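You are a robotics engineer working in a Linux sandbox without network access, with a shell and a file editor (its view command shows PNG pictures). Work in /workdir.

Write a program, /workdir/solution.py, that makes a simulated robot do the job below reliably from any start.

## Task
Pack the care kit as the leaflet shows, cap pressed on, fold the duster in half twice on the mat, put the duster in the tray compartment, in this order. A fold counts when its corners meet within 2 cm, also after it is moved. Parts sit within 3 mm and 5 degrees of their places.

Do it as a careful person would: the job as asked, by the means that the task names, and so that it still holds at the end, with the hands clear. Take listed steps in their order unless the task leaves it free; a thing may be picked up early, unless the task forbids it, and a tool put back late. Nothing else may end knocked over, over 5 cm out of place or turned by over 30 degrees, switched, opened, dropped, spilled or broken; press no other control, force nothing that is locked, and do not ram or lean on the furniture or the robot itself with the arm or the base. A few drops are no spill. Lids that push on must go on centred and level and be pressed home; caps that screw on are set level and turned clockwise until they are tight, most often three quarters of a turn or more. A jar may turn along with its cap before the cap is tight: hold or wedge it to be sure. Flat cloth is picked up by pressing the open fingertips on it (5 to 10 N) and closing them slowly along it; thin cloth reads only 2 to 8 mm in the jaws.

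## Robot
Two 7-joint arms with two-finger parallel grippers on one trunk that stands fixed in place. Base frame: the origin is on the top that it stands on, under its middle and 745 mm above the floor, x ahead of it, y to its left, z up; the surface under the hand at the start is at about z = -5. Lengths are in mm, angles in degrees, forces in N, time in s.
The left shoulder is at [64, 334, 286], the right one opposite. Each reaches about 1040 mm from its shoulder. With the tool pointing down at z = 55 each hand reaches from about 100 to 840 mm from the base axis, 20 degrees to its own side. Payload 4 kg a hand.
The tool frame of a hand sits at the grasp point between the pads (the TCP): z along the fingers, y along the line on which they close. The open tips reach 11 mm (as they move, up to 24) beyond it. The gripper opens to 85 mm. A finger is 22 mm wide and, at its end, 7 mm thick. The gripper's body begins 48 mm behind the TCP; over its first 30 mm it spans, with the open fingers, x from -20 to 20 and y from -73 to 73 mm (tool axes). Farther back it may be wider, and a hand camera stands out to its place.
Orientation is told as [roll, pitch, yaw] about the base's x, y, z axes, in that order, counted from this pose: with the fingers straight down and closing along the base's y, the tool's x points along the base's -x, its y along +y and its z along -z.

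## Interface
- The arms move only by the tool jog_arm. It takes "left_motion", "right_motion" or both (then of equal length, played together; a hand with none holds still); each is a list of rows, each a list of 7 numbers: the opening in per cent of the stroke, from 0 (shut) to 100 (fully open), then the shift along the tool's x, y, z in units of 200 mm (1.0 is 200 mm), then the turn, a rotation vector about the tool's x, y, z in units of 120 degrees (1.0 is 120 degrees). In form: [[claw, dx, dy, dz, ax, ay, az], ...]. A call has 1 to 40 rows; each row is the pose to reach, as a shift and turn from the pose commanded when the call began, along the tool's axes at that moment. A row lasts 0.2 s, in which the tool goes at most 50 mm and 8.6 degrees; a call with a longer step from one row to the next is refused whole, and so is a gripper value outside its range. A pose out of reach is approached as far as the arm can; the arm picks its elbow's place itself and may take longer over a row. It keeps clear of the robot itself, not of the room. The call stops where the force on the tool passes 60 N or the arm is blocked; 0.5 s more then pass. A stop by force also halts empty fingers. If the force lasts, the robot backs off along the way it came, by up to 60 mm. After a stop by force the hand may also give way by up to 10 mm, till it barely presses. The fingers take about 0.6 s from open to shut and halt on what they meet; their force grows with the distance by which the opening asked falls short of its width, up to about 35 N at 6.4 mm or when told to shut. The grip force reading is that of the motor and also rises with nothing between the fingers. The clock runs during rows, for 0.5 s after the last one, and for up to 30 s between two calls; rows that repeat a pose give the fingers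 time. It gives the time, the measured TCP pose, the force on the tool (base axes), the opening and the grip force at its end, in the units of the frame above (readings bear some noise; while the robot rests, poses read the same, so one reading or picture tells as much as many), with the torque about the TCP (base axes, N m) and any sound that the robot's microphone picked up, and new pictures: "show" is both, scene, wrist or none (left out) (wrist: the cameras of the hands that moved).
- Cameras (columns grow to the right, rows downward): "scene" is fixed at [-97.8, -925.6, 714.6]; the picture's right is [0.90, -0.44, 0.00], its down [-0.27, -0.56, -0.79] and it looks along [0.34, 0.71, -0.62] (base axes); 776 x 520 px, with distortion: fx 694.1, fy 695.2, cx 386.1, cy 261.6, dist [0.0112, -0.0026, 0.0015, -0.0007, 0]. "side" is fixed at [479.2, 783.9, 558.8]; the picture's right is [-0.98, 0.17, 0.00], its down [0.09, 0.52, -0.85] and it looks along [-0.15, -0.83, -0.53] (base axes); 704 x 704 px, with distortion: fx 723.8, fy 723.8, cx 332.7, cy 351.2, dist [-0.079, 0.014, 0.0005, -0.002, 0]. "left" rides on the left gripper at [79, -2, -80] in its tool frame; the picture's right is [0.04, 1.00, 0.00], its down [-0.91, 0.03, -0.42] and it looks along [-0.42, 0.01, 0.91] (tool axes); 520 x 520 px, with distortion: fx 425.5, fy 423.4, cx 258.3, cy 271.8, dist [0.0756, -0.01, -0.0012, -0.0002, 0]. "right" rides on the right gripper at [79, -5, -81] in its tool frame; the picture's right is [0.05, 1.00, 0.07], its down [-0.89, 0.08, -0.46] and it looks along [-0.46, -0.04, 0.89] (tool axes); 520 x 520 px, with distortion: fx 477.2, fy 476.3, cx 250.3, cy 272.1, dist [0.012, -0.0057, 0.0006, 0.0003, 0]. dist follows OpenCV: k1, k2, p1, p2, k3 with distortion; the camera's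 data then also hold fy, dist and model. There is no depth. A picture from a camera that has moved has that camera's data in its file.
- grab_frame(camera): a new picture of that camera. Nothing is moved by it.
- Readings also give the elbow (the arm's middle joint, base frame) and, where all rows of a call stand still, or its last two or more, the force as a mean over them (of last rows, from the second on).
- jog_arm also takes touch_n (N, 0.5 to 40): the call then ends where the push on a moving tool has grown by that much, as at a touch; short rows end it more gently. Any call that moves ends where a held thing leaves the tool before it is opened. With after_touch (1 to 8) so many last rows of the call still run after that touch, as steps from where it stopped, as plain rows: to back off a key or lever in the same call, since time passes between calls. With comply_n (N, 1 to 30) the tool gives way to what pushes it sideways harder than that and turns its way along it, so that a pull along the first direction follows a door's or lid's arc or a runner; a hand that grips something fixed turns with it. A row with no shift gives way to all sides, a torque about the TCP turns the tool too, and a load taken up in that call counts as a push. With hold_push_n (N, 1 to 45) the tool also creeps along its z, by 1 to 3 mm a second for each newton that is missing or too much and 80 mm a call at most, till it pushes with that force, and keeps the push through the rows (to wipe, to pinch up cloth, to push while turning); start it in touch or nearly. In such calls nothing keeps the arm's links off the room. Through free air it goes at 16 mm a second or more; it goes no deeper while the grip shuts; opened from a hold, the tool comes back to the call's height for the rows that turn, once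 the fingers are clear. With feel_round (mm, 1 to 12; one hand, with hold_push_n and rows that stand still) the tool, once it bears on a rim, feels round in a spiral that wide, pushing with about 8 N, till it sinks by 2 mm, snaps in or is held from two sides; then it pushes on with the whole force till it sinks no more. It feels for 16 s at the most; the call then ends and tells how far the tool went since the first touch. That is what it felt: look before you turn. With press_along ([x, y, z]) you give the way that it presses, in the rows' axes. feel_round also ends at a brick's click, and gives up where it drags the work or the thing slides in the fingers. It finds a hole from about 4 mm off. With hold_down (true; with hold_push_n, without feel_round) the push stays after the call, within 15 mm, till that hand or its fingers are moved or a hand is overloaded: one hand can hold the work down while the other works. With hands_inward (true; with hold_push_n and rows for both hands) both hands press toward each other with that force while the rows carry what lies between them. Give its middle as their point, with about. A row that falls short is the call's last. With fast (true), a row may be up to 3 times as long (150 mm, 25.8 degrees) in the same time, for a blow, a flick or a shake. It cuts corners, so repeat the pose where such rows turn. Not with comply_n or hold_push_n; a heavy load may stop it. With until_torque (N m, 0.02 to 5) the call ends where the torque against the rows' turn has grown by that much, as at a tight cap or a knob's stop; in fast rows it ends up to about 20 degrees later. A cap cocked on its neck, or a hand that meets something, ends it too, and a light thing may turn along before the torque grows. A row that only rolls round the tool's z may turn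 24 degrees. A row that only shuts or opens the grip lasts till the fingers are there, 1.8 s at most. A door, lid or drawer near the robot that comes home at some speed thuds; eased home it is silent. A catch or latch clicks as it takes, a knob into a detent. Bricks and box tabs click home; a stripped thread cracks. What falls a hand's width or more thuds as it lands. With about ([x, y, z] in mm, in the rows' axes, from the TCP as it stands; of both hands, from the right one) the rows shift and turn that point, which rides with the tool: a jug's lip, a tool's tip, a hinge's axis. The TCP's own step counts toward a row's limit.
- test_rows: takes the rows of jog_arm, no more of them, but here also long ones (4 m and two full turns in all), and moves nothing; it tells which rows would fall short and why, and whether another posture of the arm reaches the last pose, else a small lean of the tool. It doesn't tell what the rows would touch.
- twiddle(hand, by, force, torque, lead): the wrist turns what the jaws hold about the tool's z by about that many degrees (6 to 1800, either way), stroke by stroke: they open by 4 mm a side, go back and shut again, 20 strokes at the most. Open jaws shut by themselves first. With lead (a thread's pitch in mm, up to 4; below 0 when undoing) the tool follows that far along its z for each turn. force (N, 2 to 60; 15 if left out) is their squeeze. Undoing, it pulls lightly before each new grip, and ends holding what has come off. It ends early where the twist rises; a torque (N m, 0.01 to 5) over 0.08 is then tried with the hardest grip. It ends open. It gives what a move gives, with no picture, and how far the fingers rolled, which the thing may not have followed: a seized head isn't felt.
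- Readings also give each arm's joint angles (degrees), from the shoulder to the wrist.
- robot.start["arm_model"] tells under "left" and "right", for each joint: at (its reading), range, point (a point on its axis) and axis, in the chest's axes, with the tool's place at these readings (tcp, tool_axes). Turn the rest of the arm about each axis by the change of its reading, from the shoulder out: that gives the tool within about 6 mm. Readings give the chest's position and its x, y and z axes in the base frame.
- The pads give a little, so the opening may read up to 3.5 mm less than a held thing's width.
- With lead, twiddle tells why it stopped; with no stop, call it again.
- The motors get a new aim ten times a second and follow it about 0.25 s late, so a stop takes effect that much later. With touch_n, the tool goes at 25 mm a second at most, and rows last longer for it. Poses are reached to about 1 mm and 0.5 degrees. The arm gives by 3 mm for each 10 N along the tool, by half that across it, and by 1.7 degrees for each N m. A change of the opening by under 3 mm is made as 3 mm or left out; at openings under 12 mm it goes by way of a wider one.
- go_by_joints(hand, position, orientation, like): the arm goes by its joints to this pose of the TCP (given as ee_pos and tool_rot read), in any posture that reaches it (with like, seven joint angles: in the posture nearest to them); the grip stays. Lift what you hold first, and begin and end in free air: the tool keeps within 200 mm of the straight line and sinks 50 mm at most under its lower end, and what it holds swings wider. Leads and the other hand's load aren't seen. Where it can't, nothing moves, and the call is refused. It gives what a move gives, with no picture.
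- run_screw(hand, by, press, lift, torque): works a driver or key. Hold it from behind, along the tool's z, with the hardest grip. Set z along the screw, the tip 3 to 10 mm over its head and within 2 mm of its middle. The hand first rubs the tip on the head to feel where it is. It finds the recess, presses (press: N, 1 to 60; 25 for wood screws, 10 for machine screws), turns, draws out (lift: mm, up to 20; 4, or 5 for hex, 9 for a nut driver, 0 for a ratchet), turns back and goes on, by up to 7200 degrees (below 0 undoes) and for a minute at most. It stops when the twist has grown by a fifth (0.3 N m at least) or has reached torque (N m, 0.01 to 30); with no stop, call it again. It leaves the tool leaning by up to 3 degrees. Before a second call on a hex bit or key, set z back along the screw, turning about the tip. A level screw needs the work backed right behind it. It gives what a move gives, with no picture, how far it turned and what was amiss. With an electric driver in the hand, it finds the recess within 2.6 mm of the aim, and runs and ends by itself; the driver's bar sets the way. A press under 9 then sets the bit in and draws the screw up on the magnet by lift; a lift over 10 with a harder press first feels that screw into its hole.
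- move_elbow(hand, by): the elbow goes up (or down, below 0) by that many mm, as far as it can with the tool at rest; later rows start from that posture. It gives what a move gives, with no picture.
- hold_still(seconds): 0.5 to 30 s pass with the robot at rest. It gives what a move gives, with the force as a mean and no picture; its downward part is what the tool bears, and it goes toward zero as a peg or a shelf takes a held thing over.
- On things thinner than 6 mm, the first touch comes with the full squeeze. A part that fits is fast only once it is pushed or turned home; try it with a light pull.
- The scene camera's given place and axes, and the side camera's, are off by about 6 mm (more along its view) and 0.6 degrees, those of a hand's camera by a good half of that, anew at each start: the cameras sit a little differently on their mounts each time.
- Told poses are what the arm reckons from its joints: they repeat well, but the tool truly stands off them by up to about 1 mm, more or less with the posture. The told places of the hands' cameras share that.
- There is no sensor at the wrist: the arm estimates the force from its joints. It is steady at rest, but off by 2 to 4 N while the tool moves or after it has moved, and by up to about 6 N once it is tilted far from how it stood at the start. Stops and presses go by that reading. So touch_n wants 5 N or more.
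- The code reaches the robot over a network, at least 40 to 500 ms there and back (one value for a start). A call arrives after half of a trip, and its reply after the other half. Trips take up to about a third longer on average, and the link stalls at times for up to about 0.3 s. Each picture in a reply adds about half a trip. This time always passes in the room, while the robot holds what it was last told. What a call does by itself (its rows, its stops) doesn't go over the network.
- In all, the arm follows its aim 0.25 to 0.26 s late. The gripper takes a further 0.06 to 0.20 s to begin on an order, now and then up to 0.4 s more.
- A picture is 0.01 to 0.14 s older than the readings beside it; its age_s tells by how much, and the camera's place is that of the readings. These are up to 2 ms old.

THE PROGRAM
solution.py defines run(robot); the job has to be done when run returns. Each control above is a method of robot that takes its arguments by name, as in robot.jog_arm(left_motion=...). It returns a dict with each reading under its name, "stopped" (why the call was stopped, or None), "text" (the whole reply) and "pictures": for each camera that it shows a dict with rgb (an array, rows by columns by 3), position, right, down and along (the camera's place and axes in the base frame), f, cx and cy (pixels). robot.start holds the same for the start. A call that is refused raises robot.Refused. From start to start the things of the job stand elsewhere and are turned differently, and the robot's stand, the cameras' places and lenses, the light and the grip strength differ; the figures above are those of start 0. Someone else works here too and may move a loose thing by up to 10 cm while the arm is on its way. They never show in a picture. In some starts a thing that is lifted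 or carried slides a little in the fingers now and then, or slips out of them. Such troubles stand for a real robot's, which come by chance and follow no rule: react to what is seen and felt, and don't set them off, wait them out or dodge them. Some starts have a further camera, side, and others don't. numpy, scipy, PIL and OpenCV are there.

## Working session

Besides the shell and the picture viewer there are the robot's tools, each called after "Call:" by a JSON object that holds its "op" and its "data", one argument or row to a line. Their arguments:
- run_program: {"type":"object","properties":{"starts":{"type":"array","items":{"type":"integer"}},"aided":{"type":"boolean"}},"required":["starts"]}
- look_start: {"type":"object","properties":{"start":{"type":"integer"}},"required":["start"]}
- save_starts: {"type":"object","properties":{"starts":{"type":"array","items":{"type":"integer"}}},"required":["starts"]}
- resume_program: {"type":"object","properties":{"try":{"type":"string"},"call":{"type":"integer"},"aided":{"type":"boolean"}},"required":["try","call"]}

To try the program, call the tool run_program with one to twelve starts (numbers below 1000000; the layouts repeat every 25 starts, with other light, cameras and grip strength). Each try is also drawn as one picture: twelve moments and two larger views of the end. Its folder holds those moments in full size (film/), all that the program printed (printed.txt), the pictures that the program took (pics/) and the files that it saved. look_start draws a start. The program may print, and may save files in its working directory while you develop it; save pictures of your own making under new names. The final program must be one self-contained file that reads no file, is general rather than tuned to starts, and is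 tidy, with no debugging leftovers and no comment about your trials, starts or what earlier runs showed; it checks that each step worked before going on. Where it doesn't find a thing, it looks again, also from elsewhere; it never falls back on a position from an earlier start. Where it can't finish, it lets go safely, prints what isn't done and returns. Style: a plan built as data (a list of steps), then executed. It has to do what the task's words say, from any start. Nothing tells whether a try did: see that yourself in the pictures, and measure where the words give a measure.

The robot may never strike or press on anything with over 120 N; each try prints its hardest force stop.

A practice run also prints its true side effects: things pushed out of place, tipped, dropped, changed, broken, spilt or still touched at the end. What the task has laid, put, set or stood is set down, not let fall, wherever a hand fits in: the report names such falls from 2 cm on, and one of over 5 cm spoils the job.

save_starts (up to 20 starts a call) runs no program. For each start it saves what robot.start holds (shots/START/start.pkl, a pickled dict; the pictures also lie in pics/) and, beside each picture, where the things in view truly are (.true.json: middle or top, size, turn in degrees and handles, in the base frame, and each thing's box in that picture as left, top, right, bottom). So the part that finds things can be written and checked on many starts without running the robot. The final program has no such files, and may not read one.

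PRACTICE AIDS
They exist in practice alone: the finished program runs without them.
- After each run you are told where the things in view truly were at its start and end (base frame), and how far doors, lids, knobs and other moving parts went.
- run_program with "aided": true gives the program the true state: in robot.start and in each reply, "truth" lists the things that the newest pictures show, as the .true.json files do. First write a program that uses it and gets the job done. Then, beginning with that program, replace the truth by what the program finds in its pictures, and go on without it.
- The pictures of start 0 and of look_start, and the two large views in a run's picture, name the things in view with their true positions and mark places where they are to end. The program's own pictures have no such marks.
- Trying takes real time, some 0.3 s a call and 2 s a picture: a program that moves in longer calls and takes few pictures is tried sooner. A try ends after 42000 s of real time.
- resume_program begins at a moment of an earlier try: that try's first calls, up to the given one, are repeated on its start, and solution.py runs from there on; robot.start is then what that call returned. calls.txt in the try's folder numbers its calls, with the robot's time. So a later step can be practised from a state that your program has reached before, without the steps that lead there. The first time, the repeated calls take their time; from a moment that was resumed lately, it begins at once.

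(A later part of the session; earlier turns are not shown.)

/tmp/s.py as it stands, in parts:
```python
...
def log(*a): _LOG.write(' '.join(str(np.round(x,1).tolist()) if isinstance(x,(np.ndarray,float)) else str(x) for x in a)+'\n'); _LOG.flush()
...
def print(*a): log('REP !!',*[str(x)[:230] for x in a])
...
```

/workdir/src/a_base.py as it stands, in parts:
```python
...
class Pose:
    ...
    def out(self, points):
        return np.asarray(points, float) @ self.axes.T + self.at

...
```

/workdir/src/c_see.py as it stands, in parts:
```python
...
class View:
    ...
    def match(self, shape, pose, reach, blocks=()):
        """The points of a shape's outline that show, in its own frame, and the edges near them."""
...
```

```bash
cd /workdir && n=$(grep -n 'STEP pack the wax brush' runs/073_start63/log.txt | head -1 | cut -d: -f1); tail -n +$n runs/073_start63/log.txt | head -42 | cut -c1-170 | sed 's/ q \[.*\]//'
```

```text
REP STEP pack the wax brush #326
TR plan_transfer wax brush 15.4 pitch -25 (0.4s)
#327 t656.3 jog r  [216.0, -68.1, 173.8] [-0.1, -14.9, -73.0] F [0.6, -0.2, 1.7] gap 33.2 0.0 
#328 t660.7 go_ r  [219.8, -343.3, 146.3] [-0.1, -25.2, 179.3] F [0.2, 0.3, 2.3] gap 33.2 0.1 
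#329 t661.7 jog r  [219.9, -343.1, 146.2] [0.0, -25.3, 179.3] F [0.1, 0.3, 2.3] gap 33.2 0.1 
#330 PIC right pack/advance/approach
TR judge ['advance', 'approach'] wax brush [0.74] [-0.8, -0.4, 0.5] tilt 0 0 (0.0s)
#331 t663.7 jog r  [220.4, -344.0, 146.2] [-0.1, -24.6, 179.9] F [0.3, -0.3, 2.1] gap 33.2 0.1 
#332 t665.0 jog r  [220.0, -343.3, 146.3] [0.0, -25.2, 179.3] F [0.6, 0.0, 1.9] gap 33.2 0.1 
#333 t669.5 jog r {'touch_n': 9} [220.0, -343.4, 61.0] [-0.1, -25.3, 179.3] F [0.9, -0.8, 1.7] gap 33.2 0.1 
#334 t672.4 jog r  [220.1, -343.0, 61.2] [0.0, -25.2, 179.3] F [0.7, -0.5, 2.3] gap 16.0 29.0 
#335 t674.1 jog r  [219.7, -343.0, 61.7] [0.0, -25.0, 179.3] F [3.2, -1.1, -22.4] gap 16.0 29.2 
#336 t677.2 jog r  [219.8, -343.2, 64.6] [0.0, -24.9, 179.3] F [3.2, -1.2, -22.0] gap 16.0 29.3 
#337 t680.2 jog r  [219.4, -343.0, 67.5] [-0.1, -24.9, 179.3] F [2.9, -0.9, -22.4] gap 16.0 29.4 
#338 t683.4 jog r  [219.1, -343.1, 70.2] [-0.3, -25.0, 179.5] F [1.6, 0.4, -22.1] gap 16.0 28.7 
#339 t686.5 jog r  [219.0, -343.1, 73.6] [-0.1, -25.1, 179.3] F [-0.4, -0.8, -24.3] gap 16.4 29.4 
#340 t689.6 jog r  [219.1, -343.2, 76.3] [-0.1, -25.1, 179.3] F [-1.0, -1.7, -23.4] gap 16.4 29.8 
#341 t691.9 jog r  [219.0, -343.4, 76.0] [-0.2, -25.2, 179.4] F [-0.3, 0.2, 0.9] gap 22.0 0.0 
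#342 t693.6 jog r  [219.7, -343.2, 64.8] [-0.2, -25.2, 179.4] F [-0.4, -0.4, 0.8] gap 22.0 0.1 
#343 t696.5 jog r  [220.2, -343.2, 63.9] [-0.2, -25.1, 179.4] F [-0.2, -0.5, 1.6] gap 0.0 22.9 
#344 t698.7 jog r  [220.3, -343.2, 63.8] [-0.2, -25.1, 179.4] F [-0.3, -0.5, 1.6] gap 8.0 0.0 
#345 t700.2 jog r  [219.7, -343.0, 104.4] [-0.1, -25.0, 179.4] F [0.3, 0.1, -0.4] gap 8.0 0.1 
REP !! pack the wax brush: the fingers did not shut on the wax brush
#346 t701.7 jog l  [200.6, 278.7, 450.7] [-0.2, -0.1, 159.9] F [-0.1, -0.1, 0.0] gap 85.2 0.1 
#346 t701.7 jog r  [220.1, -343.0, 135.4] [-0.1, -25.1, 179.4] F [0.7, -0.4, 0.7] gap 8.0 0.0 
#347 t702.8 jog r  [220.0, -343.1, 135.1] [-0.1, -25.1, 179.4] F [0.6, -0.4, 0.8] gap 8.0 0.0 
#348 t705.1 jog r  [220.0, -343.1, 135.1] [-0.1, -25.1, 179.4] F [0.5, -0.4, 0.7] gap 84.8 0.0 
#349 t709.0 go_ r  [206.6, -406.6, 301.0] [0.1, 4.0, 105.4] F [2.1, -0.7, 1.0] gap 84.8 0.0 
#350 t710.2 jog r  [206.7, -406.5, 301.0] [0.2, 4.0, 105.5] F [2.1, -0.7, 1.0] gap 84.8 0.0 
#351 PIC right pack/search/surveys
#352 t715.6 go_ r  [221.8, -373.1, 306.2] [-0.2, 14.1, 175.1] F [-0.7, -0.7, 0.8] gap 84.8 0.1 
#353 t716.8 jog r  [221.9, -373.1, 306.2] [-0.2, 14.1, 175.1] F [-0.7, -0.7, 1.0] gap 84.8 0.0 
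#354 PIC right pack/search/surveys
#355 t722.4 go_ r  [248.5, -352.5, 306.0] [-0.1, 13.9, -114.6] F [0.0, -0.2, 1.0] gap 84.8 0.1 
#356 t723.5 jog r  [248.5, -352.5, 306.1] [-0.1, 13.9, -114.7] F [-0.1, -0.2, 0.9] gap 84.8 0.1 
#357 PIC right pack/search/surveys
TR judge ['search', 'sightings'] wax brush [0.41, 0.37, 0.37] [41.0, 113.4, -12.7] tilt 90 109 (1.9s)
#358 t736.6 go_ r  [233.3, -264.5, 147.9] [-0.2, -4.9, 155.7] F [0.3, 0.1, 2.6] gap 84.8 0.0 
#359 t737.7 jog r  [233.4, -264.5, 147.9] [-0.2, -4.9, 155.7] F [0.3, 0.1, 2.7] gap 84.8 0.1 
#360 PIC right pack/search/confirm
#361 t743.4 go_ r  [242.2, -212.7, 146.9] [0.1, -4.9, -94.4] F [-0.1, -0.8, 1.6] gap 84.8 0.0 
#362 t744.5 jog r  [242.2, -212.7, 146.9] [0.1, -4.9, -94.5] F [-0.1, -0.8, 1.6] gap 84.8 0.0 
```

```bash
cd /workdir && cat src/d_things.py; for r in 060 061 062 063 064; do echo == $r; grep -E 'F \[[-0-9.]+, [-0-9.]+, -(1[2-9]|[2-9][0-9])' runs/${r}_start35/log.txt | cut -c1-130 | sed 's/ q \[.*//; s/jog r  //' | awk '{print $1,$2,$5,$12,$14}' | head -14 | tr '\n' ';'; echo; done
```

```text
# ---------------------------------------------------------------------------------------------
# The things of the job
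# ---------------------------------------------------------------------------------------------

@dataclass(frozen=True, eq=False)
class Part:
    """A part of the kit, with its seat in the tray. Its frame is in the middle of its foot."""
    name: str
    shape: object
    seat: Pose
    depth: float      # how far it goes into its seat
    overlap: float    # how far down from its top the fingers reach
    tone: tuple

    @property
    def middle(self):
        return self.shape.height / 2 * Z

    @property
    def skin(self):
        return self.shape.skin

    def block(self, pose):
        x, y = self.shape.half
        return Block(pose, (-x, -y, 0), (x, y, self.shape.height), 0 if self.shape.rough else x)

    def turned(self, pose, rotation_vector):
        """The pose turned about the part's middle, in the part's own axes."""
        return pose @ Pose(self.middle, spin(rotation_vector)) @ upright(-self.middle)

    def rest(self, spot, axes):
        """Its pose with these axes, resting on a level surface with its middle above the spot."""
        pose = Pose(-level(axes @ self.middle), axes)
        return pose + spot + -pose.out(self.skin)[:, 2].min() * Z

    def rests(self, floor, fallen, coarse=False):
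        """The poses in which it may stand, or also lie, on a level surface at the origin."""
        if self.shape.rough:
            turns = product([0 * X, 90 * X, 90 * Y] if fallen else [0 * X], range(0, 180, 20 if coarse else 12))
        else:
            turns = [(0 * X, 0)] + [(90 * Y, yaw) for yaw in range(0, 360, 20 if coarse else 6) if fallen]
            turns += [(180 * X, 0)] if fallen and self.shape.height < 2 * self.shape.half[0] else []
        return [self.rest(floor * Z, spin(yaw * Z) @ spin(tip)) for tip, yaw in turns]

    def tone_miss(self, pose, views):
        core = np.vstack([self.middle + share * (self.skin - self.middle) for share in (0.3, 0.7)])
        return tone_miss(self.tone, pose.out(core), views)


STICK = Round([(6, 0), (7, 1), (7, 58), (6, 60)], [(7, 1), (6.1, 60)])
TIN = Part("wax tin", Round([(24, 0), (25, 1.2), (25, 27), (24, 28)], [(25, 1.2), (24.3, 27.8), (20.2, 28)]),
           upright([-66, 60, -14]), 14, 16, (0.0, 0.2, 0.15))
CORK = Part("cork block", Speckled((22.5, 15), 34), upright([-56, -3, -18], 90), 18, 18, (0.12, 0.15, 0.75))
BOTTLE = Part("oil bottle", Round([(15, 0), (15.4, 1.2), (15.4, 59), (16, 60), (9, 72), (7.8, 72.1), (7.8, 83), (7, 84)],
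                                  [(15.6, 1.4), (16, 60), (9, 72), (7.4, 83.7)]),
              upright([-60, -66, -24]), 24, 52, (0.33, -0.55, 0.3))
CAP = Part("bottle cap", Round([(11.5, 0), (11.5, 16), (10.5, 17)], [(8.3, 0), (11.5, 0), (10.9, 16.7)]),
           BOTTLE.seat + 72 * Z, 12, 13, (0.0, 0.5, 0.1))
WHITE = Part("white wax stick", STICK, upright([-130, -69, -24]), 24, 28, (0.03, 0.3, 0.15))
WALNUT = Part("walnut wax stick", STICK, upright([-130, -23, -24]), 24, 28, (0.18, -0.9, 0.3))
BEECH = Part("beech wax stick", STICK, upright([-130, 23, -24]), 24, 28, (0.25, -0.05, 0.2))
BRUSH = Part("wax brush", Round([(7, 0), (7.8, 1), (7.8, 54), (8.2, 70), (9.5, 84), (7, 90)],
                                [(7.8, 1), (8.1, 54.5), (8.4, 70.2), (7.1, 90)]),
             upright([-130, 69, -24]), 24, 55, (0.25, -0.3, 0.2))
LOOSE, RACKED = (TIN, CORK, BOTTLE, CAP), (WHITE, WALNUT, BEECH, BRUSH)
EITHER_END_UP = (CORK, WHITE, WALNUT, BEECH)

TRAY_HALF, TRAY_HEIGHT = (168, 100), 30
COMPARTMENT_MIDDLE, COMPARTMENT_HALF, COMPARTMENT_DEPTH = (70, 0), (90, 92), 24
TRAY = Flat(rectangle_outline(0, 0, *TRAY_HALF, 12), rectangle_outline(*COMPARTMENT_MIDDLE, *COMPARTMENT_HALF, 12),
            rectangle_outline(*CORK.seat.at[:2], 15.5, 23, 6),
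            *(circle_outline(*part.seat.at[:2], 0, radius, round(8 + radius / 1.5)) for part, radius in
              ((TIN, 25.4), (BOTTLE, 16.5), (WHITE, 7.5), (WALNUT, 7.5), (BEECH, 7.5), (BRUSH, 8.5))))
RACK_HALF, RACK_HEIGHT, RACK_HOLES, RACK_DEPTH = (100, 19), 18, (-75, -25, 25, 75), 14
RACK_TONE = (0.0, -0.3, 0.25)
RACK = Flat(rectangle_outline(0, 0, *RACK_HALF, 5))
MAT_HALF, MAT_HEIGHT = (175, 190), 3
MAT = Flat(rectangle_outline(0, 0, *MAT_HALF, 12))
LEAFLET_HALF, LEAFLET_RISE, LEAFLET_DEPTH = 210, np.array([138, 0, 262]), 200
LEAFLET = Flat(line_outline(-LEAFLET_HALF * Y, LEAFLET_HALF * Y, 7),
               *(line_outline(side * Y, side * Y + LEAFLET_RISE / 25, 2) for side in (-LEAFLET_HALF, LEAFLET_HALF)))
DUSTER_HALF, DUSTER_SHORT_HALF, FOLDED = 139, 135, 138


def stripe(start, end, spacing=12):
    """Both edges of one of the duster's red lines."""
    aside = 2.15 * np.cross(Z, unit(np.subtract(end, start)))
    return joined(line_outline(start + side * aside, end + side * aside, spacing, margin=5) for side in (-1, 1))


class Face(Flat):
    """The upper face of the duster: its hems and lines, spots between the lines, and a fringe of spots beside it."""

    def __init__(self, name, xs, ys, outlines, fringe):
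        super().__init__(*outlines)
        self.name = name
        self.spots = np.vstack([ring(20, 0, 4) + middle for middle in product(xs, ys, [0])])
        self.fringe = np.vstack([line_outline((*a, 0), (*b, 0), 15)[0] for a, b in zip(fringe, fringe[1:])])


def yellowness(points, views):
    """The log of green over blue at each point that shows."""
    colours = np.vstack([sample(view.soft, view.project(points))[view.sees(points)] for view in views]) + 15
    return np.log(colours[:, 1] / colours[:, 2])


def cover(points, views, tone=None):
    """The share of the points that are as yellow as the tone or, without one, as the best of them."""
    yellow = yellowness(points, views)
    return np.mean(yellow > (tone or np.quantile(yellow, 0.75)) - 0.3) if len(yellow) else 0


DUSTER = Face("open duster", (-105, -35, 35, 105), (-105, -35, 35, 105),
              [rectangle_outline(0, 0, DUSTER_HALF, DUSTER_SHORT_HALF, 9),
               *(stripe((x, -DUSTER_SHORT_HALF, 0), (x, DUSTER_SHORT_HALF, 0)) for x in (-70, 0, 70))],
              [(-161, -161), (-161, 161), (161, 161)])
# Once the duster is folded, its frame is at its near left corner.
STRIP = Face("duster folded once", (35, 100), (-35, -105, -160),
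             [line_outline(0 * X, 110 * X, 6), line_outline(0 * Y, -190 * Y, 8), stripe((70, 0, 0), (70, -190, 0)),
              *(stripe((0, y, 0), (110, y, 0)) for y in (-70, -140))],
             [(-22, -170), (-22, 22), (158, 22), (158, -170)])
CROSS_LINE = Flat(stripe(-55 * X, 55 * X, 3))
SQUARE = Face("duster folded twice", (35, 100), (-35, -100),
              [line_outline(0 * X, 100 * X, 6), line_outline(0 * Y, -100 * Y, 6),
               stripe((70, 0, 0), (70, -110, 0)), stripe((0, -70, 0), (110, -70, 0))],
              [(-22, -156), (-22, 22), (156, 22), (156, -156), (-22, -156)])


== 060

== 061

== 062

== 063

== 064
```

```bash
cd /workdir && python3 - <<'E'
import glob,re
for f in sorted(glob.glob('runs/0[2-7]*/log.txt')):
    step='';out=[];prev=None
    for l in open(f):
        if 'STEP' in l: step=l[9:].strip()[:28]
        m=re.match(r'#(\d+) t\S+ jog r .*?\[([-\d., ]+)\] \[([-\d., ]+)\] F \[([-\d., ]+)\] gap ([\d.]+) ([\d.]+)',l)
        if m:
            z=eval(m[2])[2];F=eval(m[4])[2]
            if F<-11:
                if not out or out[-1][0]!=step: out.append([step,prev])
                out[-1].append((z,round(F),float(m[5]),round(float(m[6]))))
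            prev=z
    for o in out: print(f[5:-8],*o[:12])
E
```

```text
030_start12  62.6 (63.8, -14, 16.0, 18) (66.0, -17, 16.0, 18) (69.3, -18, 16.0, 18) (73.0, -22, 16.4, 20) (86.9, -15, 17.9, 20) (106.1, -16, 18.5, 22)
031_start12  105.8 (106.7, -26, 18.9, 36) (59.7, -16, 16.0, 37) (61.9, -18, 16.0, 36) (44.3, -13, 17.9, 36) (45.3, -18, 17.9, 36) (47.5, -20, 17.9, 36)
032_start10  61.6 (62.2, -21, 15.9, 31) (70.2, -12, 16.4, 30) (74.3, -11, 16.8, 31) (78.2, -11, 17.2, 31)
032_start150  59.2 (59.4, -20, 16.1, 41) (67.2, -12, 15.6, 41)
032_start16  62.4 (62.8, -19, 16.0, 27) (71.0, -11, 16.8, 28) (74.6, -13, 17.2, 28) (78.8, -14, 17.2, 28)
032_start18  59.4 (62.2, -14, 15.9, 17) (64.8, -13, 15.9, 18) (66.4, -13, 15.9, 17)
032_start2  59.3 (59.8, -20, 16.1, 25)
032_start23  56.4 (56.9, -20, 16.0, 26)
032_start24  57.0 (58.0, -22, 15.5, 22) (67.7, -22, 16.0, 22)
032_start26  65.3 (65.7, -19, 16.0, 30) (80.8, -12, 17.3, 30)
032_start5  61.6 (62.3, -18, 16.1, 43) (69.9, -12, 16.1, 43) (74.3, -13, 16.1, 43)
032_start7  54.6 (56.9, -15, 15.9, 19) (67.3, -12, 17.0, 21) (64.0, -14, 15.5, 15) (66.1, -16, 15.5, 19)
034_start10 pack the wax brush #482 64.8 (65.2, -18, 16.4, 29) (72.5, -15, 16.8, 30) (76.1, -12, 17.2, 30) (80.1, -13, 17.2, 30)
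034_start14 pack the wax brush #393 59.8 (60.2, -18, 16.1, 40) (67.6, -13, 16.1, 40) (72.4, -12, 16.1, 40) (76.4, -12, 16.1, 41)
034_start18 pack the wax brush #641 59.6 (60.5, -19, 15.9, 28) (70.1, -16, 15.9, 18)
034_start8 pack the wax brush #429 59.8 (60.3, -20, 16.0, 28)
035_start18 x #3 59.1 (59.5, -14, 15.7, 28) (60.8, -20, 15.7, 28) (63.0, -21, 15.9, 28) (66.0, -22, 15.9, 29) (69.4, -23, 16.5, 28) (71.7, -24, 16.8, 28) (74.9, -24, 16.8, 28) (78.1, -24, 17.1, 28) (81.4, -23, 17.1, 28) (85.0, -22, 17.7, 28)
035_start19 x #3 56.0 (56.6, -16, 15.6, 25) (58.5, -23, 15.6, 25) (60.8, -24, 15.6, 25) (63.3, -25, 16.0, 25) (66.2, -27, 16.4, 26) (68.5, -29, 16.4, 26) (70.8, -30, 16.8, 28) (73.6, -31, 16.8, 28)
035_start24 x #3 58.2 (58.8, -17, 15.5, 22) (60.8, -22, 16.0, 22) (63.2, -24, 16.4, 21) (66.0, -24, 16.8, 22) (69.9, -23, 17.2, 22) (75.1, -17, 18.1, 21) (78.0, -16, 18.1, 22) (81.0, -16, 18.1, 22) (84.1, -16, 18.1, 22) (87.0, -16, 18.1, 22)
037_start18 pack the wax brush #349 58.7 (59.5, -19, 15.7, 28) (63.1, -20, 15.9, 27) (66.9, -21, 16.5, 28) (68.9, -24, 16.5, 27) (72.0, -24, 16.5, 28) (75.1, -23, 16.8, 28) (63.7, -17, 15.7, 28) (67.5, -18, 15.9, 26)
037_start24 pack the wax brush #399 56.7 (57.3, -19, 16.0, 22) (59.6, -20, 16.0, 21) (62.8, -21, 16.0, 21) (65.2, -23, 16.0, 20) (68.3, -24, 16.4, 22) (70.8, -24, 16.8, 22) (60.2, -22, 16.0, 21)
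054_start27 pack the wax brush #329 60.8 (61.2, -20, 15.8, 40) (63.0, -22, 15.8, 41) (64.7, -26, 15.8, 41) (67.2, -28, 15.8, 40) (69.5, -29, 15.8, 41)
054_start35 pack the wax brush #329 63.0 (64.7, -18, 16.5, 20) (67.3, -19, 16.8, 20) (70.1, -20, 16.8, 21) (73.0, -20, 17.1, 21) (75.7, -22, 17.7, 21) (78.9, -21, 18.0, 20) (68.4, -17, 15.9, 21) (71.4, -17, 15.9, 21)
054_start38 pack the wax brush #350 60.7 (61.1, -18, 15.9, 41) (62.8, -23, 15.9, 41) (64.6, -26, 15.9, 41) (67.0, -30, 15.9, 41) (71.1, -33, 15.9, 40)
054_start39 pack the wax brush #351 61.4 (61.6, -18, 16.1, 36) (63.2, -23, 16.1, 36) (65.1, -25, 16.1, 35) (66.9, -26, 16.1, 36) (69.6, -28, 16.1, 36) (72.4, -28, 16.1, 36) (64.8, -21, 16.1, 34)
054_start43 pack the wax brush #332 58.0 (58.5, -19, 15.7, 34) (61.7, -24, 16.1, 33) (64.4, -24, 16.1, 34) (67.2, -26, 16.1, 34) (70.1, -25, 16.1, 34) (73.1, -25, 16.1, 34)
058_start27 pack the wax brush #119 59.8 (60.3, -19, 15.8, 41) (62.0, -24, 15.8, 41) (64.2, -26, 15.8, 41) (66.5, -27, 15.8, 41) (69.4, -29, 15.8, 41)
058_start4 pack the wax brush #122 55.3 (55.8, -19, 15.8, 29) (57.4, -22, 15.8, 29) (59.5, -26, 15.8, 30) (61.6, -26, 15.8, 29) (64.7, -26, 15.8, 29) (67.3, -28, 15.8, 29) (58.9, -18, 15.8, 31)
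058_start43 pack the wax brush #123 58.9 (59.8, -22, 16.1, 33) (62.5, -22, 16.1, 32) (65.3, -24, 16.1, 32) (68.3, -26, 16.1, 33) (71.5, -24, 16.1, 33) (74.3, -25, 16.1, 33)
065_start29 pack the wax brush #337 55.4 (55.9, -17, 16.0, 28) (58.0, -19, 16.0, 29) (60.5, -19, 16.0, 28) (64.5, -22, 16.0, 28) (66.5, -23, 16.0, 28) (69.8, -23, 16.3, 29) (59.1, -18, 15.7, 29) (62.1, -19, 15.7, 29)
065_start30 pack the wax brush #434 62.0 (62.3, -17, 15.9, 36) (63.9, -20, 15.9, 36) (65.9, -23, 15.9, 36) (68.4, -24, 15.9, 35) (71.5, -25, 15.9, 36) (74.1, -26, 15.9, 35) (65.5, -18, 15.9, 34)
065_start32 pack the wax brush #332 56.3 (57.0, -19, 15.8, 37) (58.6, -22, 15.8, 36) (60.7, -25, 15.8, 37) (63.1, -27, 15.8, 37) (65.9, -29, 15.8, 36)
065_start33 pack the wax brush #382 59.2 (60.1, -19, 15.6, 22) (63.5, -22, 15.6, 22) (66.4, -23, 16.0, 22) (68.9, -24, 16.0, 22) (71.8, -25, 16.3, 22) (74.7, -26, 16.3, 22) (63.7, -21, 15.6, 22) (67.0, -21, 15.6, 22)
065_start37 pack the wax brush #329 62.2 (62.5, -13, 16.1, 33) (63.6, -16, 16.1, 32) (65.0, -19, 16.1, 32) (66.3, -20, 16.1, 33) (68.3, -23, 16.1, 33) (70.1, -24, 15.6, 32) (65.6, -12, 15.6, 32) (66.7, -15, 15.6, 32) (67.8, -18, 15.6, 32)
065_start41 pack the wax brush #330 63.0 (63.4, -18, 15.9, 25) (65.0, -22, 15.9, 25) (67.3, -22, 15.9, 25) (71.1, -25, 16.4, 27) (74.2, -27, 16.8, 26) (76.8, -25, 16.8, 26) (66.2, -18, 15.6, 26)
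065_start42 pack the wax brush #350 62.8 (63.2, -15, 15.6, 39) (64.7, -21, 15.6, 39) (67.2, -22, 15.6, 39) (69.4, -23, 15.6, 39) (72.5, -24, 15.6, 40) (75.1, -25, 15.6, 39) (66.6, -17, 15.6, 39)
065_start44 pack the wax brush #355 58.0 (58.8, -20, 15.7, 27) (62.1, -20, 16.0, 27) (64.3, -22, 16.0, 27) (67.6, -23, 16.4, 27) (70.4, -25, 16.7, 26) (72.6, -26, 16.7, 27) (67.3, -13, 15.7, 16) (70.7, -13, 15.7, 17)
073_start45 pack the wax brush #397 54.1 (54.6, -18, 15.6, 36) (56.2, -23, 15.6, 36) (58.4, -25, 15.6, 36) (60.3, -25, 15.6, 36) (63.5, -26, 15.6, 36) (65.9, -27, 15.6, 35) (57.7, -18, 15.6, 37)
073_start46 pack the wax brush #329 59.5 (60.5, -13, 15.6, 42) (61.8, -16, 15.6, 42) (63.4, -18, 15.6, 41) (65.1, -20, 15.6, 42) (67.3, -22, 15.6, 42) (63.3, -13, 15.6, 42) (64.7, -16, 15.6, 42)
073_start48 pack the wax brush #323 56.8 (58.2, -22, 16.3, 20) (60.9, -22, 16.6, 20) (63.9, -23, 16.6, 21) (66.6, -24, 17.3, 20) (69.0, -23, 17.3, 20) (73.1, -20, 17.9, 20) (61.3, -20, 16.0, 20) (64.6, -20, 16.0, 20)
073_start49 pack the wax brush #339 57.8 (58.2, -21, 15.6, 42) (59.9, -25, 15.6, 42) (62.1, -27, 15.6, 42) (64.4, -30, 15.6, 42) (68.1, -30, 15.6, 42)
073_start51 pack the wax brush #381 64.8 (65.3, -22, 16.1, 40) (67.5, -25, 16.1, 40) (69.8, -28, 16.1, 39) (72.5, -28, 16.1, 40) (75.4, -30, 16.1, 40)
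073_start52 pack the wax brush #331 60.0 (60.3, -16, 16.0, 42) (62.2, -25, 16.0, 43) (64.4, -26, 16.0, 43) (108.1, -20, 18.6, 43) (66.9, -20, 16.0, 39) (68.7, -26, 16.0, 39)
073_start60 pack the wax brush #333 60.4 (60.8, -20, 15.9, 35) (62.7, -23, 15.9, 35) (65.1, -26, 15.9, 36) (67.9, -26, 15.9, 35) (71.3, -27, 15.9, 35)
073_start63 pack the wax brush #326 61.2 (61.7, -22, 16.0, 29) (64.6, -22, 16.0, 29) (67.5, -22, 16.0, 29) (70.2, -22, 16.0, 29) (73.6, -24, 16.4, 29) (76.3, -23, 16.4, 30)
073_start64 pack the wax brush #313 60.3 (61.4, -16, 16.1, 20) (63.8, -17, 16.1, 19) (68.6, -18, 16.1, 20) (70.5, -19, 16.1, 20) (73.2, -21, 16.3, 19) (76.7, -20, 16.8, 20) (64.5, -16, 16.1, 20) (68.1, -17, 16.1, 19) (71.3, -18, 16.1, 20) (74.8, -17, 16.1, 19)
073_start68 pack the wax brush #330 59.6 (60.1, -23, 15.7, 44) (62.1, -26, 15.7, 45) (65.0, -30, 15.7, 45) (67.9, -30, 15.7, 45) (70.9, -29, 15.7, 45)
```

```bash
cd /workdir && n=$(grep -n 'STEP pack the wax brush' runs/073_start63/log.txt | head -1 | cut -d: -f1); tail -n +$n runs/073_start63/log.txt | grep -E '^TR|^REP|touch_n|STOP' | cut -c1-150 | sed 's/ q \[.*\]//; s/wax brush//; s/TR judge //' | head -50; ls *.py | tr '\n' ' '
```

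```text
REP STEP pack the  #326
TR plan_transfer  15.4 pitch -25 (0.4s)
['advance', 'approach']  [0.74] [-0.8, -0.4, 0.5] tilt 0 0 (0.0s)
#333 t669.5 jog r {'touch_n': 9} [220.0, -343.4, 61.0] [-0.1, -25.3, 179.3] F [0.9, -0.8, 1.7] gap 33.2 0.1 
REP !! pack the : the fingers did not shut on the wax brush
['search', 'sightings']  [0.41, 0.37, 0.37] [41.0, 113.4, -12.7] tilt 90 109 (1.9s)
['search', 'confirm']  [0.38, 0.39, 0.25] [40.2, 116.8, -22.1] tilt 91 109 (0.4s)
['confirm', 'sightings']  [0.31, 0.3, 0.28] [44.2, 121.9, -12.5] tilt 90 109 (1.2s)
['search', 'confirm']  [0.33, 0.29, 0.24] [158.8, 116.7, -23.8] tilt 99 109 (0.4s)
['confirm', 'sightings']  [0.33, 0.33, 0.29] [174.6, 125.0, -12.4] tilt 90 109 (1.1s)
['search', 'confirm']  [0.35, 0.27, 0.26] [193.8, 116.2, -22.3] tilt 103 109 (0.4s)
['confirm', 'sightings']  [0.39, 0.28, 0.27] [151.9, 123.0, -12.4] tilt 90 109 (0.9s)
['search', 'sightings']  [0.28, 0.28, 0.23] [216.2, 115.0, -12.5] tilt 90 109 (4.4s)
['search', 'confirm']  [0.28, 0.31, 0.23] [215.5, 116.7, -20.5] tilt 89 109 (0.4s)
['confirm', 'sightings']  [0.34, 0.33, 0.31] [201.8, 124.6, -12.5] tilt 90 109 (0.9s)
['search', 'confirm']  [0.36, 0.34, 0.26] [199.1, 116.1, -23.0] tilt 101 109 (0.4s)
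['confirm', 'sightings']  [0.37, 0.27, 0.26] [208.7, 124.7, -12.5] tilt 90 109 (1.0s)
['search', 'confirm']  [0.33, 0.26, 0.23] [256.7, 116.4, -22.9] tilt 95 109 (0.4s)
['confirm', 'sightings']  [0.39, 0.35, 0.31] [199.7, 125.0, -12.5] tilt 90 109 (1.0s)
['search', 'sightings']  [0.43, 0.19, 0.2] [270.0, 310.3, -6.5] tilt 90 109 (5.0s)
['search', 'confirm']  [0.4, 0.34, 0.31] [269.2, 312.7, -15.0] tilt 89 109 (0.5s)
['confirm', 'sightings']  [0.33, 0.33, 0.31] [270.5, 311.3, -6.5] tilt 90 109 (1.2s)
['search', 'confirm']  [0.26, 0.25, 0.25] [35.6, 7.9, 7.9] tilt 85 109 (0.4s)
['confirm', 'sightings']  [0.4, 0.3, 0.23] [1.0, -3.9, -12.5] tilt 90 109 (1.5s)
['search', 'confirm']  [0.22, 0.16, 0.15] [35.6, 5.6, 35.4] tilt 24 109 (0.4s)
['confirm', 'sightings']  [0.33, 0.23, 0.23] [-6.5, 4.7, -12.5] tilt 90 109 (1.4s)
REP !! pack the : the wax brush was not found
['search', 'sightings']  [0.41, 0.39, 0.4] [40.7, 113.7, -12.6] tilt 90 109 (1.9s)
['search', 'confirm']  [0.37, 0.28, 0.3] [38.4, 114.0, -16.8] tilt 106 109 (0.5s)
['confirm', 'sightings']  [0.29, 0.31, 0.24] [38.6, 113.1, -12.5] tilt 90 109 (1.3s)
['search', 'confirm']  [0.3, 0.32, 0.34] [179.8, 121.4, -15.5] tilt 77 109 (0.5s)
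['confirm', 'sightings']  [0.37, 0.36, 0.34] [196.8, 124.9, -12.3] tilt 90 109 (1.1s)
['search', 'confirm']  [0.35, 0.33, 0.25] [220.2, 116.8, -23.3] tilt 94 109 (0.4s)
['confirm', 'sightings']  [0.36, 0.35, 0.35] [201.3, 124.6, -12.4] tilt 90 109 (0.8s)
['search', 'sightings']  [0.25, 0.23, 0.19] [251.8, 114.9, -12.6] tilt 90 109 (4.0s)
['search', 'confirm']  [0.26, 0.34, 0.28] [256.6, 115.9, -21.7] tilt 85 109 (0.4s)
['confirm', 'sightings']  [0.28, 0.26, 0.22] [251.3, 112.6, -12.5] tilt 90 109 (0.9s)
['search', 'confirm']  [0.26, 0.24, 0.24] [32.6, 5.2, 11.3] tilt 73 109 (0.4s)
['confirm', 'sightings']  [0.45, 0.36, 0.3] [1.0, -4.6, -12.5] tilt 90 109 (1.3s)
TR plan_transfer  None (0.2s)
TR plan_transfer  0.1 pitch 0 (0.2s)
TR plan_transfer  0.1 pitch 0 (0.2s)
TR plan_transfer  62.1 pitch 60 (0.1s)
TR plan_transfer  38.6 pitch -45 (0.7s)
TR plan_transfer  39.9 pitch -45 (0.7s)
TR plan_transfer  38.1 pitch -45 (0.8s)
TR plan_transfer  39.5 pitch 60 (0.3s)
TR plan_transfer  None (0.2s)
TR plan_transfer  41.7 pitch -45 (0.8s)
TR plan_transfer  38.6 pitch -45 (0.5s)
ct.py cz.py dd.py dry.py ds.py ed.py fake.py hs.py lay.py lint.py ls.py mkids.py mont.py pl.py pv.py rows.py seq.py sh.py show.py sn.py solution.py t.py t12.py t13.py t14.py t15.py t16.py t17.py t18.py t19.py t20.py t21.py t22.py t23.py t24.py t25.py t26.py t27.py t28.py t29.py t30.py t31.py t32.py tr.py tu.py 
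```

```bash
cd /workdir && cat tu.py | head -60; cat dev/hooks.py | head -70
```

```text
import json,glob,pickle,numpy as np
def truth(s):
    T={}
    for f in glob.glob(f'/workdir/shots/{s}/pics/*.true.json'):
        for t in json.load(open(f))['things']: T[t['name']]=t
    return T
def start(s): return pickle.load(open(f'/workdir/shots/{s}/start.pkl','rb'))

# ---- dev hooks
import pickle, time
_LOG=open('log.txt','w')
def log(*a): _LOG.write(' '.join(str(np.round(x,1).tolist()) if isinstance(x,(np.ndarray,float)) else str(x) for x in a)+'\n'); _LOG.flush()
TRUTH={}
_call=Body.call
def _logged(self,control,**k):
    try: r=_call(self,control,**k)
    except Trouble as e: log('REFUSED',e); raise
    Body.n=getattr(Body,'n',0)+1
    extra=[l[:200] for l in r['text'].split('\n') if not l.startswith(('left_','right_','chest','t:','picture')) and 'joints allow' not in l]
    for h in ('left','right'):
        if h+'_motion' in k or k.get('hand')==h:
            log('#%d t%.1f'%(Body.n,r['t']),control[:3],h[0],{a:b for a,b in k.items() if a in('touch_n','hold_push_n','feel_round','comply_n')} or '',r[h+'_ee_pos'],r[h+'_tool_rot'],'F',r[h+'_force'],'gap',r[h+'_finger_gap'],r[h+'_finger_force'],'q',[round(x) for x in r[h+'_joint angles']],extra or '')
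    return r
Body.call=_logged
class Spy:
    def __init__(s,r):
        s._r=r
        if 'arm_model' not in r.start: r.start['arm_model']=pickle.loads(bytes.fromhex(AM))
        for t in r.start.get('truth',[]): TRUTH[t['name']]=t
    def __getattr__(s,k): return getattr(s._r,k)
    def grab_frame(s,camera):
        r=s._r.grab_frame(camera=camera); Body.n=getattr(Body,'n',0)+1
        for t in r.get('truth',[]):
            o=TRUTH.get(t['name']); TRUTH[t['name']]=t
        Spy.last=r
        log('#%d PIC'%Body.n,camera,getattr(Spy,'tag',''))
        return r
```

```bash
cd /workdir && cat src/c_see.py
```

```text
# ---------------------------------------------------------------------------------------------
# Seeing
# ---------------------------------------------------------------------------------------------

def sample(image, pixels):
    """The image's values at pixels of any array shape; zero outside it."""
    flat = pixels.reshape(-1, 2).astype(np.float32)
    padded = np.resize(flat, (-(-max(len(flat), 1) // 512), 512, 2))
    values = cv2.remap(image, padded, None, cv2.INTER_LINEAR)
    return values.reshape(-1, *image.shape[2:])[:len(flat)].reshape(pixels.shape[:-1] + image.shape[2:])


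def blur(image, sigma):
    return cv2.GaussianBlur(image, (0, 0), sigma)


def sharpness(slope, brightness):
    """From 0 to 1, how surely a change of colour from pixel to pixel is an edge."""
    return slope ** 2 / (slope ** 2 + (1 + 0.015 * brightness) ** 2)


class View:
    """A hand camera's picture. It shares the arm's correction of where that camera sits."""

    def __init__(self, arm, picture):
        self.arm, self.tool = arm, arm.pose
        self.rgb = picture["rgb"].astype(np.float32)
        self.soft = blur(self.rgb, 0.7)
        axes = np.transpose([picture["right"], picture["down"], picture["along"]])
        self.told = Pose(np.array(picture["position"]), Rotation.from_matrix(axes).as_matrix())
        self.focal = np.array([picture["f"], picture.get("fy", picture["f"])])
        self.middle = np.array([picture["cx"], picture["cy"]])
        self.lens = picture.get("dist", np.zeros(5))
        self.free = np.zeros(self.rgb.shape[:2], np.float32)
        self.free[3:-3, 3:-3] = 1
        for low, high in finger_boxes(arm.gap):
            corners = self.tool.out(box_skin(np.subtract(low, 1.2), np.add(high, 1.2), 100))
            cv2.fillConvexPoly(self.free, cv2.convexHull(self.project(corners).astype(np.int32)), 0)

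    @property
    def camera(self):
        return self.told @ self.arm.camera_error

    @cached_property
    def grain(self):
        """The picture smoothed, with how speckled it is as a fourth colour."""
        grey = self.rgb.mean(-1)
        speckle = cv2.medianBlur(abs(blur(grey, 0.6) - cv2.medianBlur(grey, 5)), 5)
        return blur(np.dstack([self.rgb, 25 * np.minimum(speckle, 0.03 * grey)]), 1.5)

    def project(self, points):
        local = self.camera.into(points)
        x, y = (local[..., axis] / np.maximum(local[..., 2], 1) for axis in (0, 1))
        k1, k2, p1, p2, k3 = self.lens
        r2 = np.minimum(x * x + y * y, 1.5)
        gain = 1 + r2 * (k1 + r2 * (k2 + r2 * k3)) + 2 * np.clip(p1 * y + p2 * x, -0.1, 0.1)
        return np.stack([x * gain + p2 * r2, y * gain + p1 * r2], -1) * self.focal + self.middle

    def sees(self, points, blocks=()):
        """Which points are in the picture and hidden neither by the fingers nor by the blocks."""
        seen = sample(self.free, self.project(points)) > 0.99
        if len(blocks) and seen.any():
            rays = points + np.arange(2, 150, 5)[:, None, None] * unit(self.camera.at - points)
            for block in blocks:
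                if block.distance(rays[::3, ::6]).min() < 25:
                    seen &= block.distance(rays).min(0) > 0.5
        return seen

    def edges(self, points, tangents, reach, rough=False):
        """Seek the edge across each outline point: the direction sought, the offset and its weight.

        The edge of a rough thing is sought in a wide band, and also where its speckles begin.
        """
        pixels = self.project(points)
        along = unit(self.project(points + 0.5 * tangents) - pixels)
        across = along[:, ::-1] * [1, -1]
        offsets = np.arange(-reach - 1, reach + 1.1, 0.5)
        band = np.linspace(-1, 1, 15 if rough else 3)
        half_band = 5 * self.focal[0] / norm(points - self.camera.at)[:, None] if rough else 1.5
        patch = sample(self.rgb if rough else self.soft,
                       pixels + offsets[:, None, None] * across + band[:, None, None, None] * half_band * along)
        colours = patch.mean(0)
        brightness = colours.mean(-1)[2:-2]
        if rough:
            colours = np.dstack([colours, 4 * np.minimum(patch.mean(-1).std(0), 0.12 * brightness.mean())])
        slope = norm(colours[4:] + colours[3:-1] - colours[1:-3] - colours[:-4]) / 3
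        offsets = offsets[2:-2, None]
        crest = (slope[1:-1] >= slope[2:]) & (slope[1:-1] >= slope[:-2])
        slant = 0 if rough else norm(patch[-1] - patch[0])[2:-2] / 3
        sure = sharpness(np.maximum(slope - 2 * slant, 0), brightness)
        merit = crest * (sure * slope ** 0.3 * np.exp(-(offsets / reach) ** 2))[1:-1]
        best, each = merit.argmax(0) + 1, np.arange(len(points))
        before, peak, after = (slope[best + step, each] for step in (-1, 0, 1))
        between = np.clip(0.25 * (after - before) / np.maximum(2 * peak - before - after, 1e-6), -0.3, 0.3)
        return across, offsets[best, 0] + between, sure[best, each] * crest[best - 1, each]

    def match(self, shape, pose, reach, blocks=()):
        """The points of a shape's outline that show, in its own frame, and the edges near them."""
        points, tangents = shape.outline(pose.into(self.camera.at))
        seen = self.sees(pose.out(points), blocks)
        if not seen.any():
            return points[:0], np.empty((0, 2)), np.empty(0), np.empty(0)
        return points[seen], *self.edges(pose.out(points[seen]), tangents[seen] @ pose.axes.T, reach, shape.rough)


def hits(shape, pose, views, blocks=()):
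    """From 0 to 1, how well each point of a shape's outline at this pose lies on an edge in the views."""
    matches = (view.match(shape, pose, 4, blocks) for view in views)
    return np.concatenate([[]] + [weights * np.exp(-(offsets / 1.8) ** 4) for _, _, offsets, weights in matches])


def support(shape, pose, views, blocks=()):
    """The share of a shape's outline that lies on edges."""
    found = hits(shape, pose, views, blocks)
    return found.sum() / max(len(found), 30)


def tone_miss(tone, points, views):
    """How far what the views show at the points is from a tone; 1 is a clear miss.

    A tone is the share of red less that of blue, the log of the brightness against the picture's, and the speckle.
    """
    tones = []
    for view in views:
        if view.sees(points).mean() > 0.7:
            *colour, speckle = np.median(sample(view.grain, view.project(points)), 0) + 3
            tones.append(((colour[0] - colour[2]) / sum(colour), np.log(np.mean(colour) / np.median(view.soft[::8, ::8])),
                          speckle / np.mean(colour)))
    return norm((np.median(tones, 0) - tone) / (0.2, 1.0, 0.5)) if tones else 1.5


def fit(shape, pose, views, give, blocks=(), reaches=(10, 6, 4, 3), pivot=None, camera_give=(0,) * 6):
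    """Move a shape until its outline lies on the edges in the views.

    The gives tell how far it, and the camera on the hand, may shift along and turn about their axes.
    It turns about its middle, or else about the pivot.
    """
    pivot = upright(shape.height / 2 * Z if pivot is None else pivot)
    scale = np.r_[give, camera_give].astype(float)
    if not views:
        return pose
    loose, arm = scale > 0, views[0].arm
    camera_error, amounts = arm.camera_error, np.zeros(loose.sum())

    def placed(amounts):
        change = np.zeros(12)
        change[loose] = amounts * scale[loose]
        arm.camera_error = camera_error @ Pose(change[6:9], spin(change[9:]))
        return pose @ pivot @ Pose(change[:3], spin(change[3:6])) @ pivot.inverse()

    def misses(amounts, targets):
        now = placed(amounts)
        return np.concatenate([[]] + [(view.project(now.out(points)) * across).sum(1) - marks
                                      for view, points, across, marks in targets])

    for reach in reaches:
        now, targets, sureness = placed(amounts), [], []
        for view in views:
            points, across, offsets, weights = view.match(shape, now, reach, blocks)
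            targets.append((view, points, across, (view.project(now.out(points)) * across).sum(1) + offsets))
            sureness = np.r_[sureness, weights]
        first = misses(amounts, targets)
        slopes = np.array([(misses(amounts + step, targets) - first) / 0.01 for step in 0.01 * np.eye(len(amounts))])
        change = 0 * amounts
        for tolerance in reach * np.array([1, 0.5, 0.3, 0.2, 0.2, 0.2]):
            weighted = slopes * sureness ** 2 / (1 + ((first + change @ slopes) / tolerance) ** 2)
            change = -np.linalg.solve(weighted @ slopes.T + np.eye(len(amounts)), weighted @ first + amounts)
        amounts = amounts + change
    return placed(amounts)


def best_fit(shape, guesses, views, give, blocks=(), reaches=(6, 4, 3)):
    """Fit each guess; gives the poses with their support, best first."""
    poses = [fit(shape, guess, views, give, blocks, reaches) for guess in guesses]
    return sorted(((pose, support(shape, pose, views, blocks)) for pose in poses), key=lambda each: -each[1])


def edge_map(views, grid, rough):
    """The edges that the views show on a level grid: sureness and twice their direction, as complex numbers."""
    total, count = 0, 0.3
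    for view in views:
        pixels = view.project(grid)
        seen = cv2.erode(sample(view.free, pixels), np.ones((3, 3)))
        image = sample(view.grain if rough else view.soft, pixels)
        slopes = cv2.Sobel(image, -1, 0, 1, scale=0.125) - 1j * cv2.Sobel(image, -1, 1, 0, scale=0.125)
        edges = (slopes ** 2).sum(-1) + 1e-6
        total = total + seen * edges / abs(edges) * sharpness(abs(edges) ** 0.5 / 2, image[..., :3].mean(-1))
        count = count + seen
    return total / count


def seek(shape, rests, views, middle, span, pixel=1.5):
    """Likely poses of a shape around a place, best first. Each rest is a height and turn it may have."""
    ticks = np.arange(-span, span, pixel)
    grid = level(middle) + ticks[:, None, None] * Y + ticks[None, :, None] * X
    maps, best, which = {}, np.zeros(grid.shape[:2], np.float32), np.zeros(grid.shape[:2], int)
    for index, rest in enumerate(rests):
        points, tangents = shape.outline(rest.into(300 * Z))
        points, tangents = rest.out(points), tangents @ rest.axes.T
        height = round(np.quantile(points[:, 2], 0.4, method="lower"))
        if height not in maps:
            maps[height] = edge_map(views, grid + height * Z, shape.rough)
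        cells = np.round(points[:, 1::-1] / pixel).astype(int)
        size = abs(cells).max() + 3
        kernel = np.zeros((2 * size + 1, 2 * size + 1), complex)
        np.add.at(kernel, tuple(cells.T + size), (tangents[:, 0] + 1j * tangents[:, 1]) ** 2 / len(points))
        score = sum(cv2.filter2D(part(maps[height]), -1, blur(part(kernel), 0.7)) for part in (np.real, np.imag))
        which[score > best] = index
        best = np.maximum(best, score)
    peaks = np.argwhere((best == cv2.dilate(best, np.ones((9, 9)))) & (best > 0.1))
    return [rests[which[cell]] + grid[cell] for cell in sorted(map(tuple, peaks), key=lambda cell: -best[cell])]


def line_outline(start, end, spacing, margin=0.0):
    """Points along a line, short of its ends by the margin, and their tangents."""
    start, end = np.asarray(start, float), np.asarray(end, float)
    length = norm(end - start) - 2 * margin
    count = max(round(length / spacing), 1)
    tangents = np.tile(unit(end - start), (count, 1))
    return start + tangents * (margin + length * (np.arange(count)[:, None] + 0.5) / count), tangents


def joined(outlines):
    return tuple(np.vstack(column) for column in zip(*outlines))


def rectangle_outline(x, y, half_x, half_y, spacing):
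    corners = np.array([[1, 1, 0], [-1, 1, 0], [-1, -1, 0], [1, -1, 0]]) * [half_x, half_y, 0] + [x, y, 0]
    return joined(line_outline(corners[index - 1], corners[index], spacing) for index in range(4))


def circle_outline(x, y, z, radius, count):
    spokes = ring(1.0, 0.0, count)
    return radius * spokes + [x, y, z], np.cross(Z, spokes)


class Flat:
    """A shape that is known by lines in one plane."""
    rough, height = False, 0

    def __init__(self, *outlines):
        self.points, self.tangents = joined(outlines)

    def outline(self, _eye):
        return self.points, self.tangents


class Round:
    """A turned shape, known by its radius at each height and by the rings that show on it."""
    rough = False

    def __init__(self, profile, rings):
        self.profile = profile
        self.radii, self.heights = np.transpose(profile)
        self.half, self.height = (self.radii.max(),) * 2, self.heights.max()
        self.skin = np.vstack([ring(np.interp(z, self.heights, self.radii), z, 18)
                               for z in np.unique(np.r_[self.heights, np.arange(0, self.height, 10)])])
        self.rings = joined(circle_outline(0, 0, z, radius, round(10 + 1.5 * radius)) for radius, z in rings)

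    def outline(self, eye):
        outlines = [self.rings]
        for (r0, z0), (r1, z1) in zip(self.profile, self.profile[1:]):
            grazing = (r0 + (r1 - r0) * (eye[2] - z0) / (z1 - z0)) / max(norm(eye[:2]), 1e-6)
            if z1 - z0 > 4 and abs(grazing) < 1:
                for side in (-1, 1):
                    spoke = spin((bearing(eye) + side * np.degrees(np.arccos(grazing))) * Z) @ X
                    outlines.append(line_outline(r0 * spoke + z0 * Z, r1 * spoke + z1 * Z, 2.5))
        points, tangents = joined(outlines)
        rays = points + np.geomspace(1, 90, 14)[:, None, None] * unit(eye - points)
        inside = norm(rays[..., :2]) < np.interp(rays[..., 2], self.heights, self.radii, 0, 0) - 0.1
        shown = ~inside.any(0)
        return points[shown], tangents[shown]


class Speckled:
    """A box with a speckled skin."""
    rough = True

    def __init__(self, half, height):
        self.half, self.height = half, height
        self.skin = box_skin((-half[0], -half[1], 0), (*half, height), 10)

    def outline(self, eye):
        half, middle = np.r_[self.half, self.height / 2], self.height / 2 * Z
        outlines = []
        for signs in map(np.array, product((-1, 0, 1), repeat=3)):
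            if np.count_nonzero(signs) == 2 and (signs * (eye - middle) > half).any():
                centre, along = middle + signs * half, (signs == 0) * half
                outlines.append(line_outline(centre - along, centre + along, 3, margin=3))
        return joined(outlines)
```

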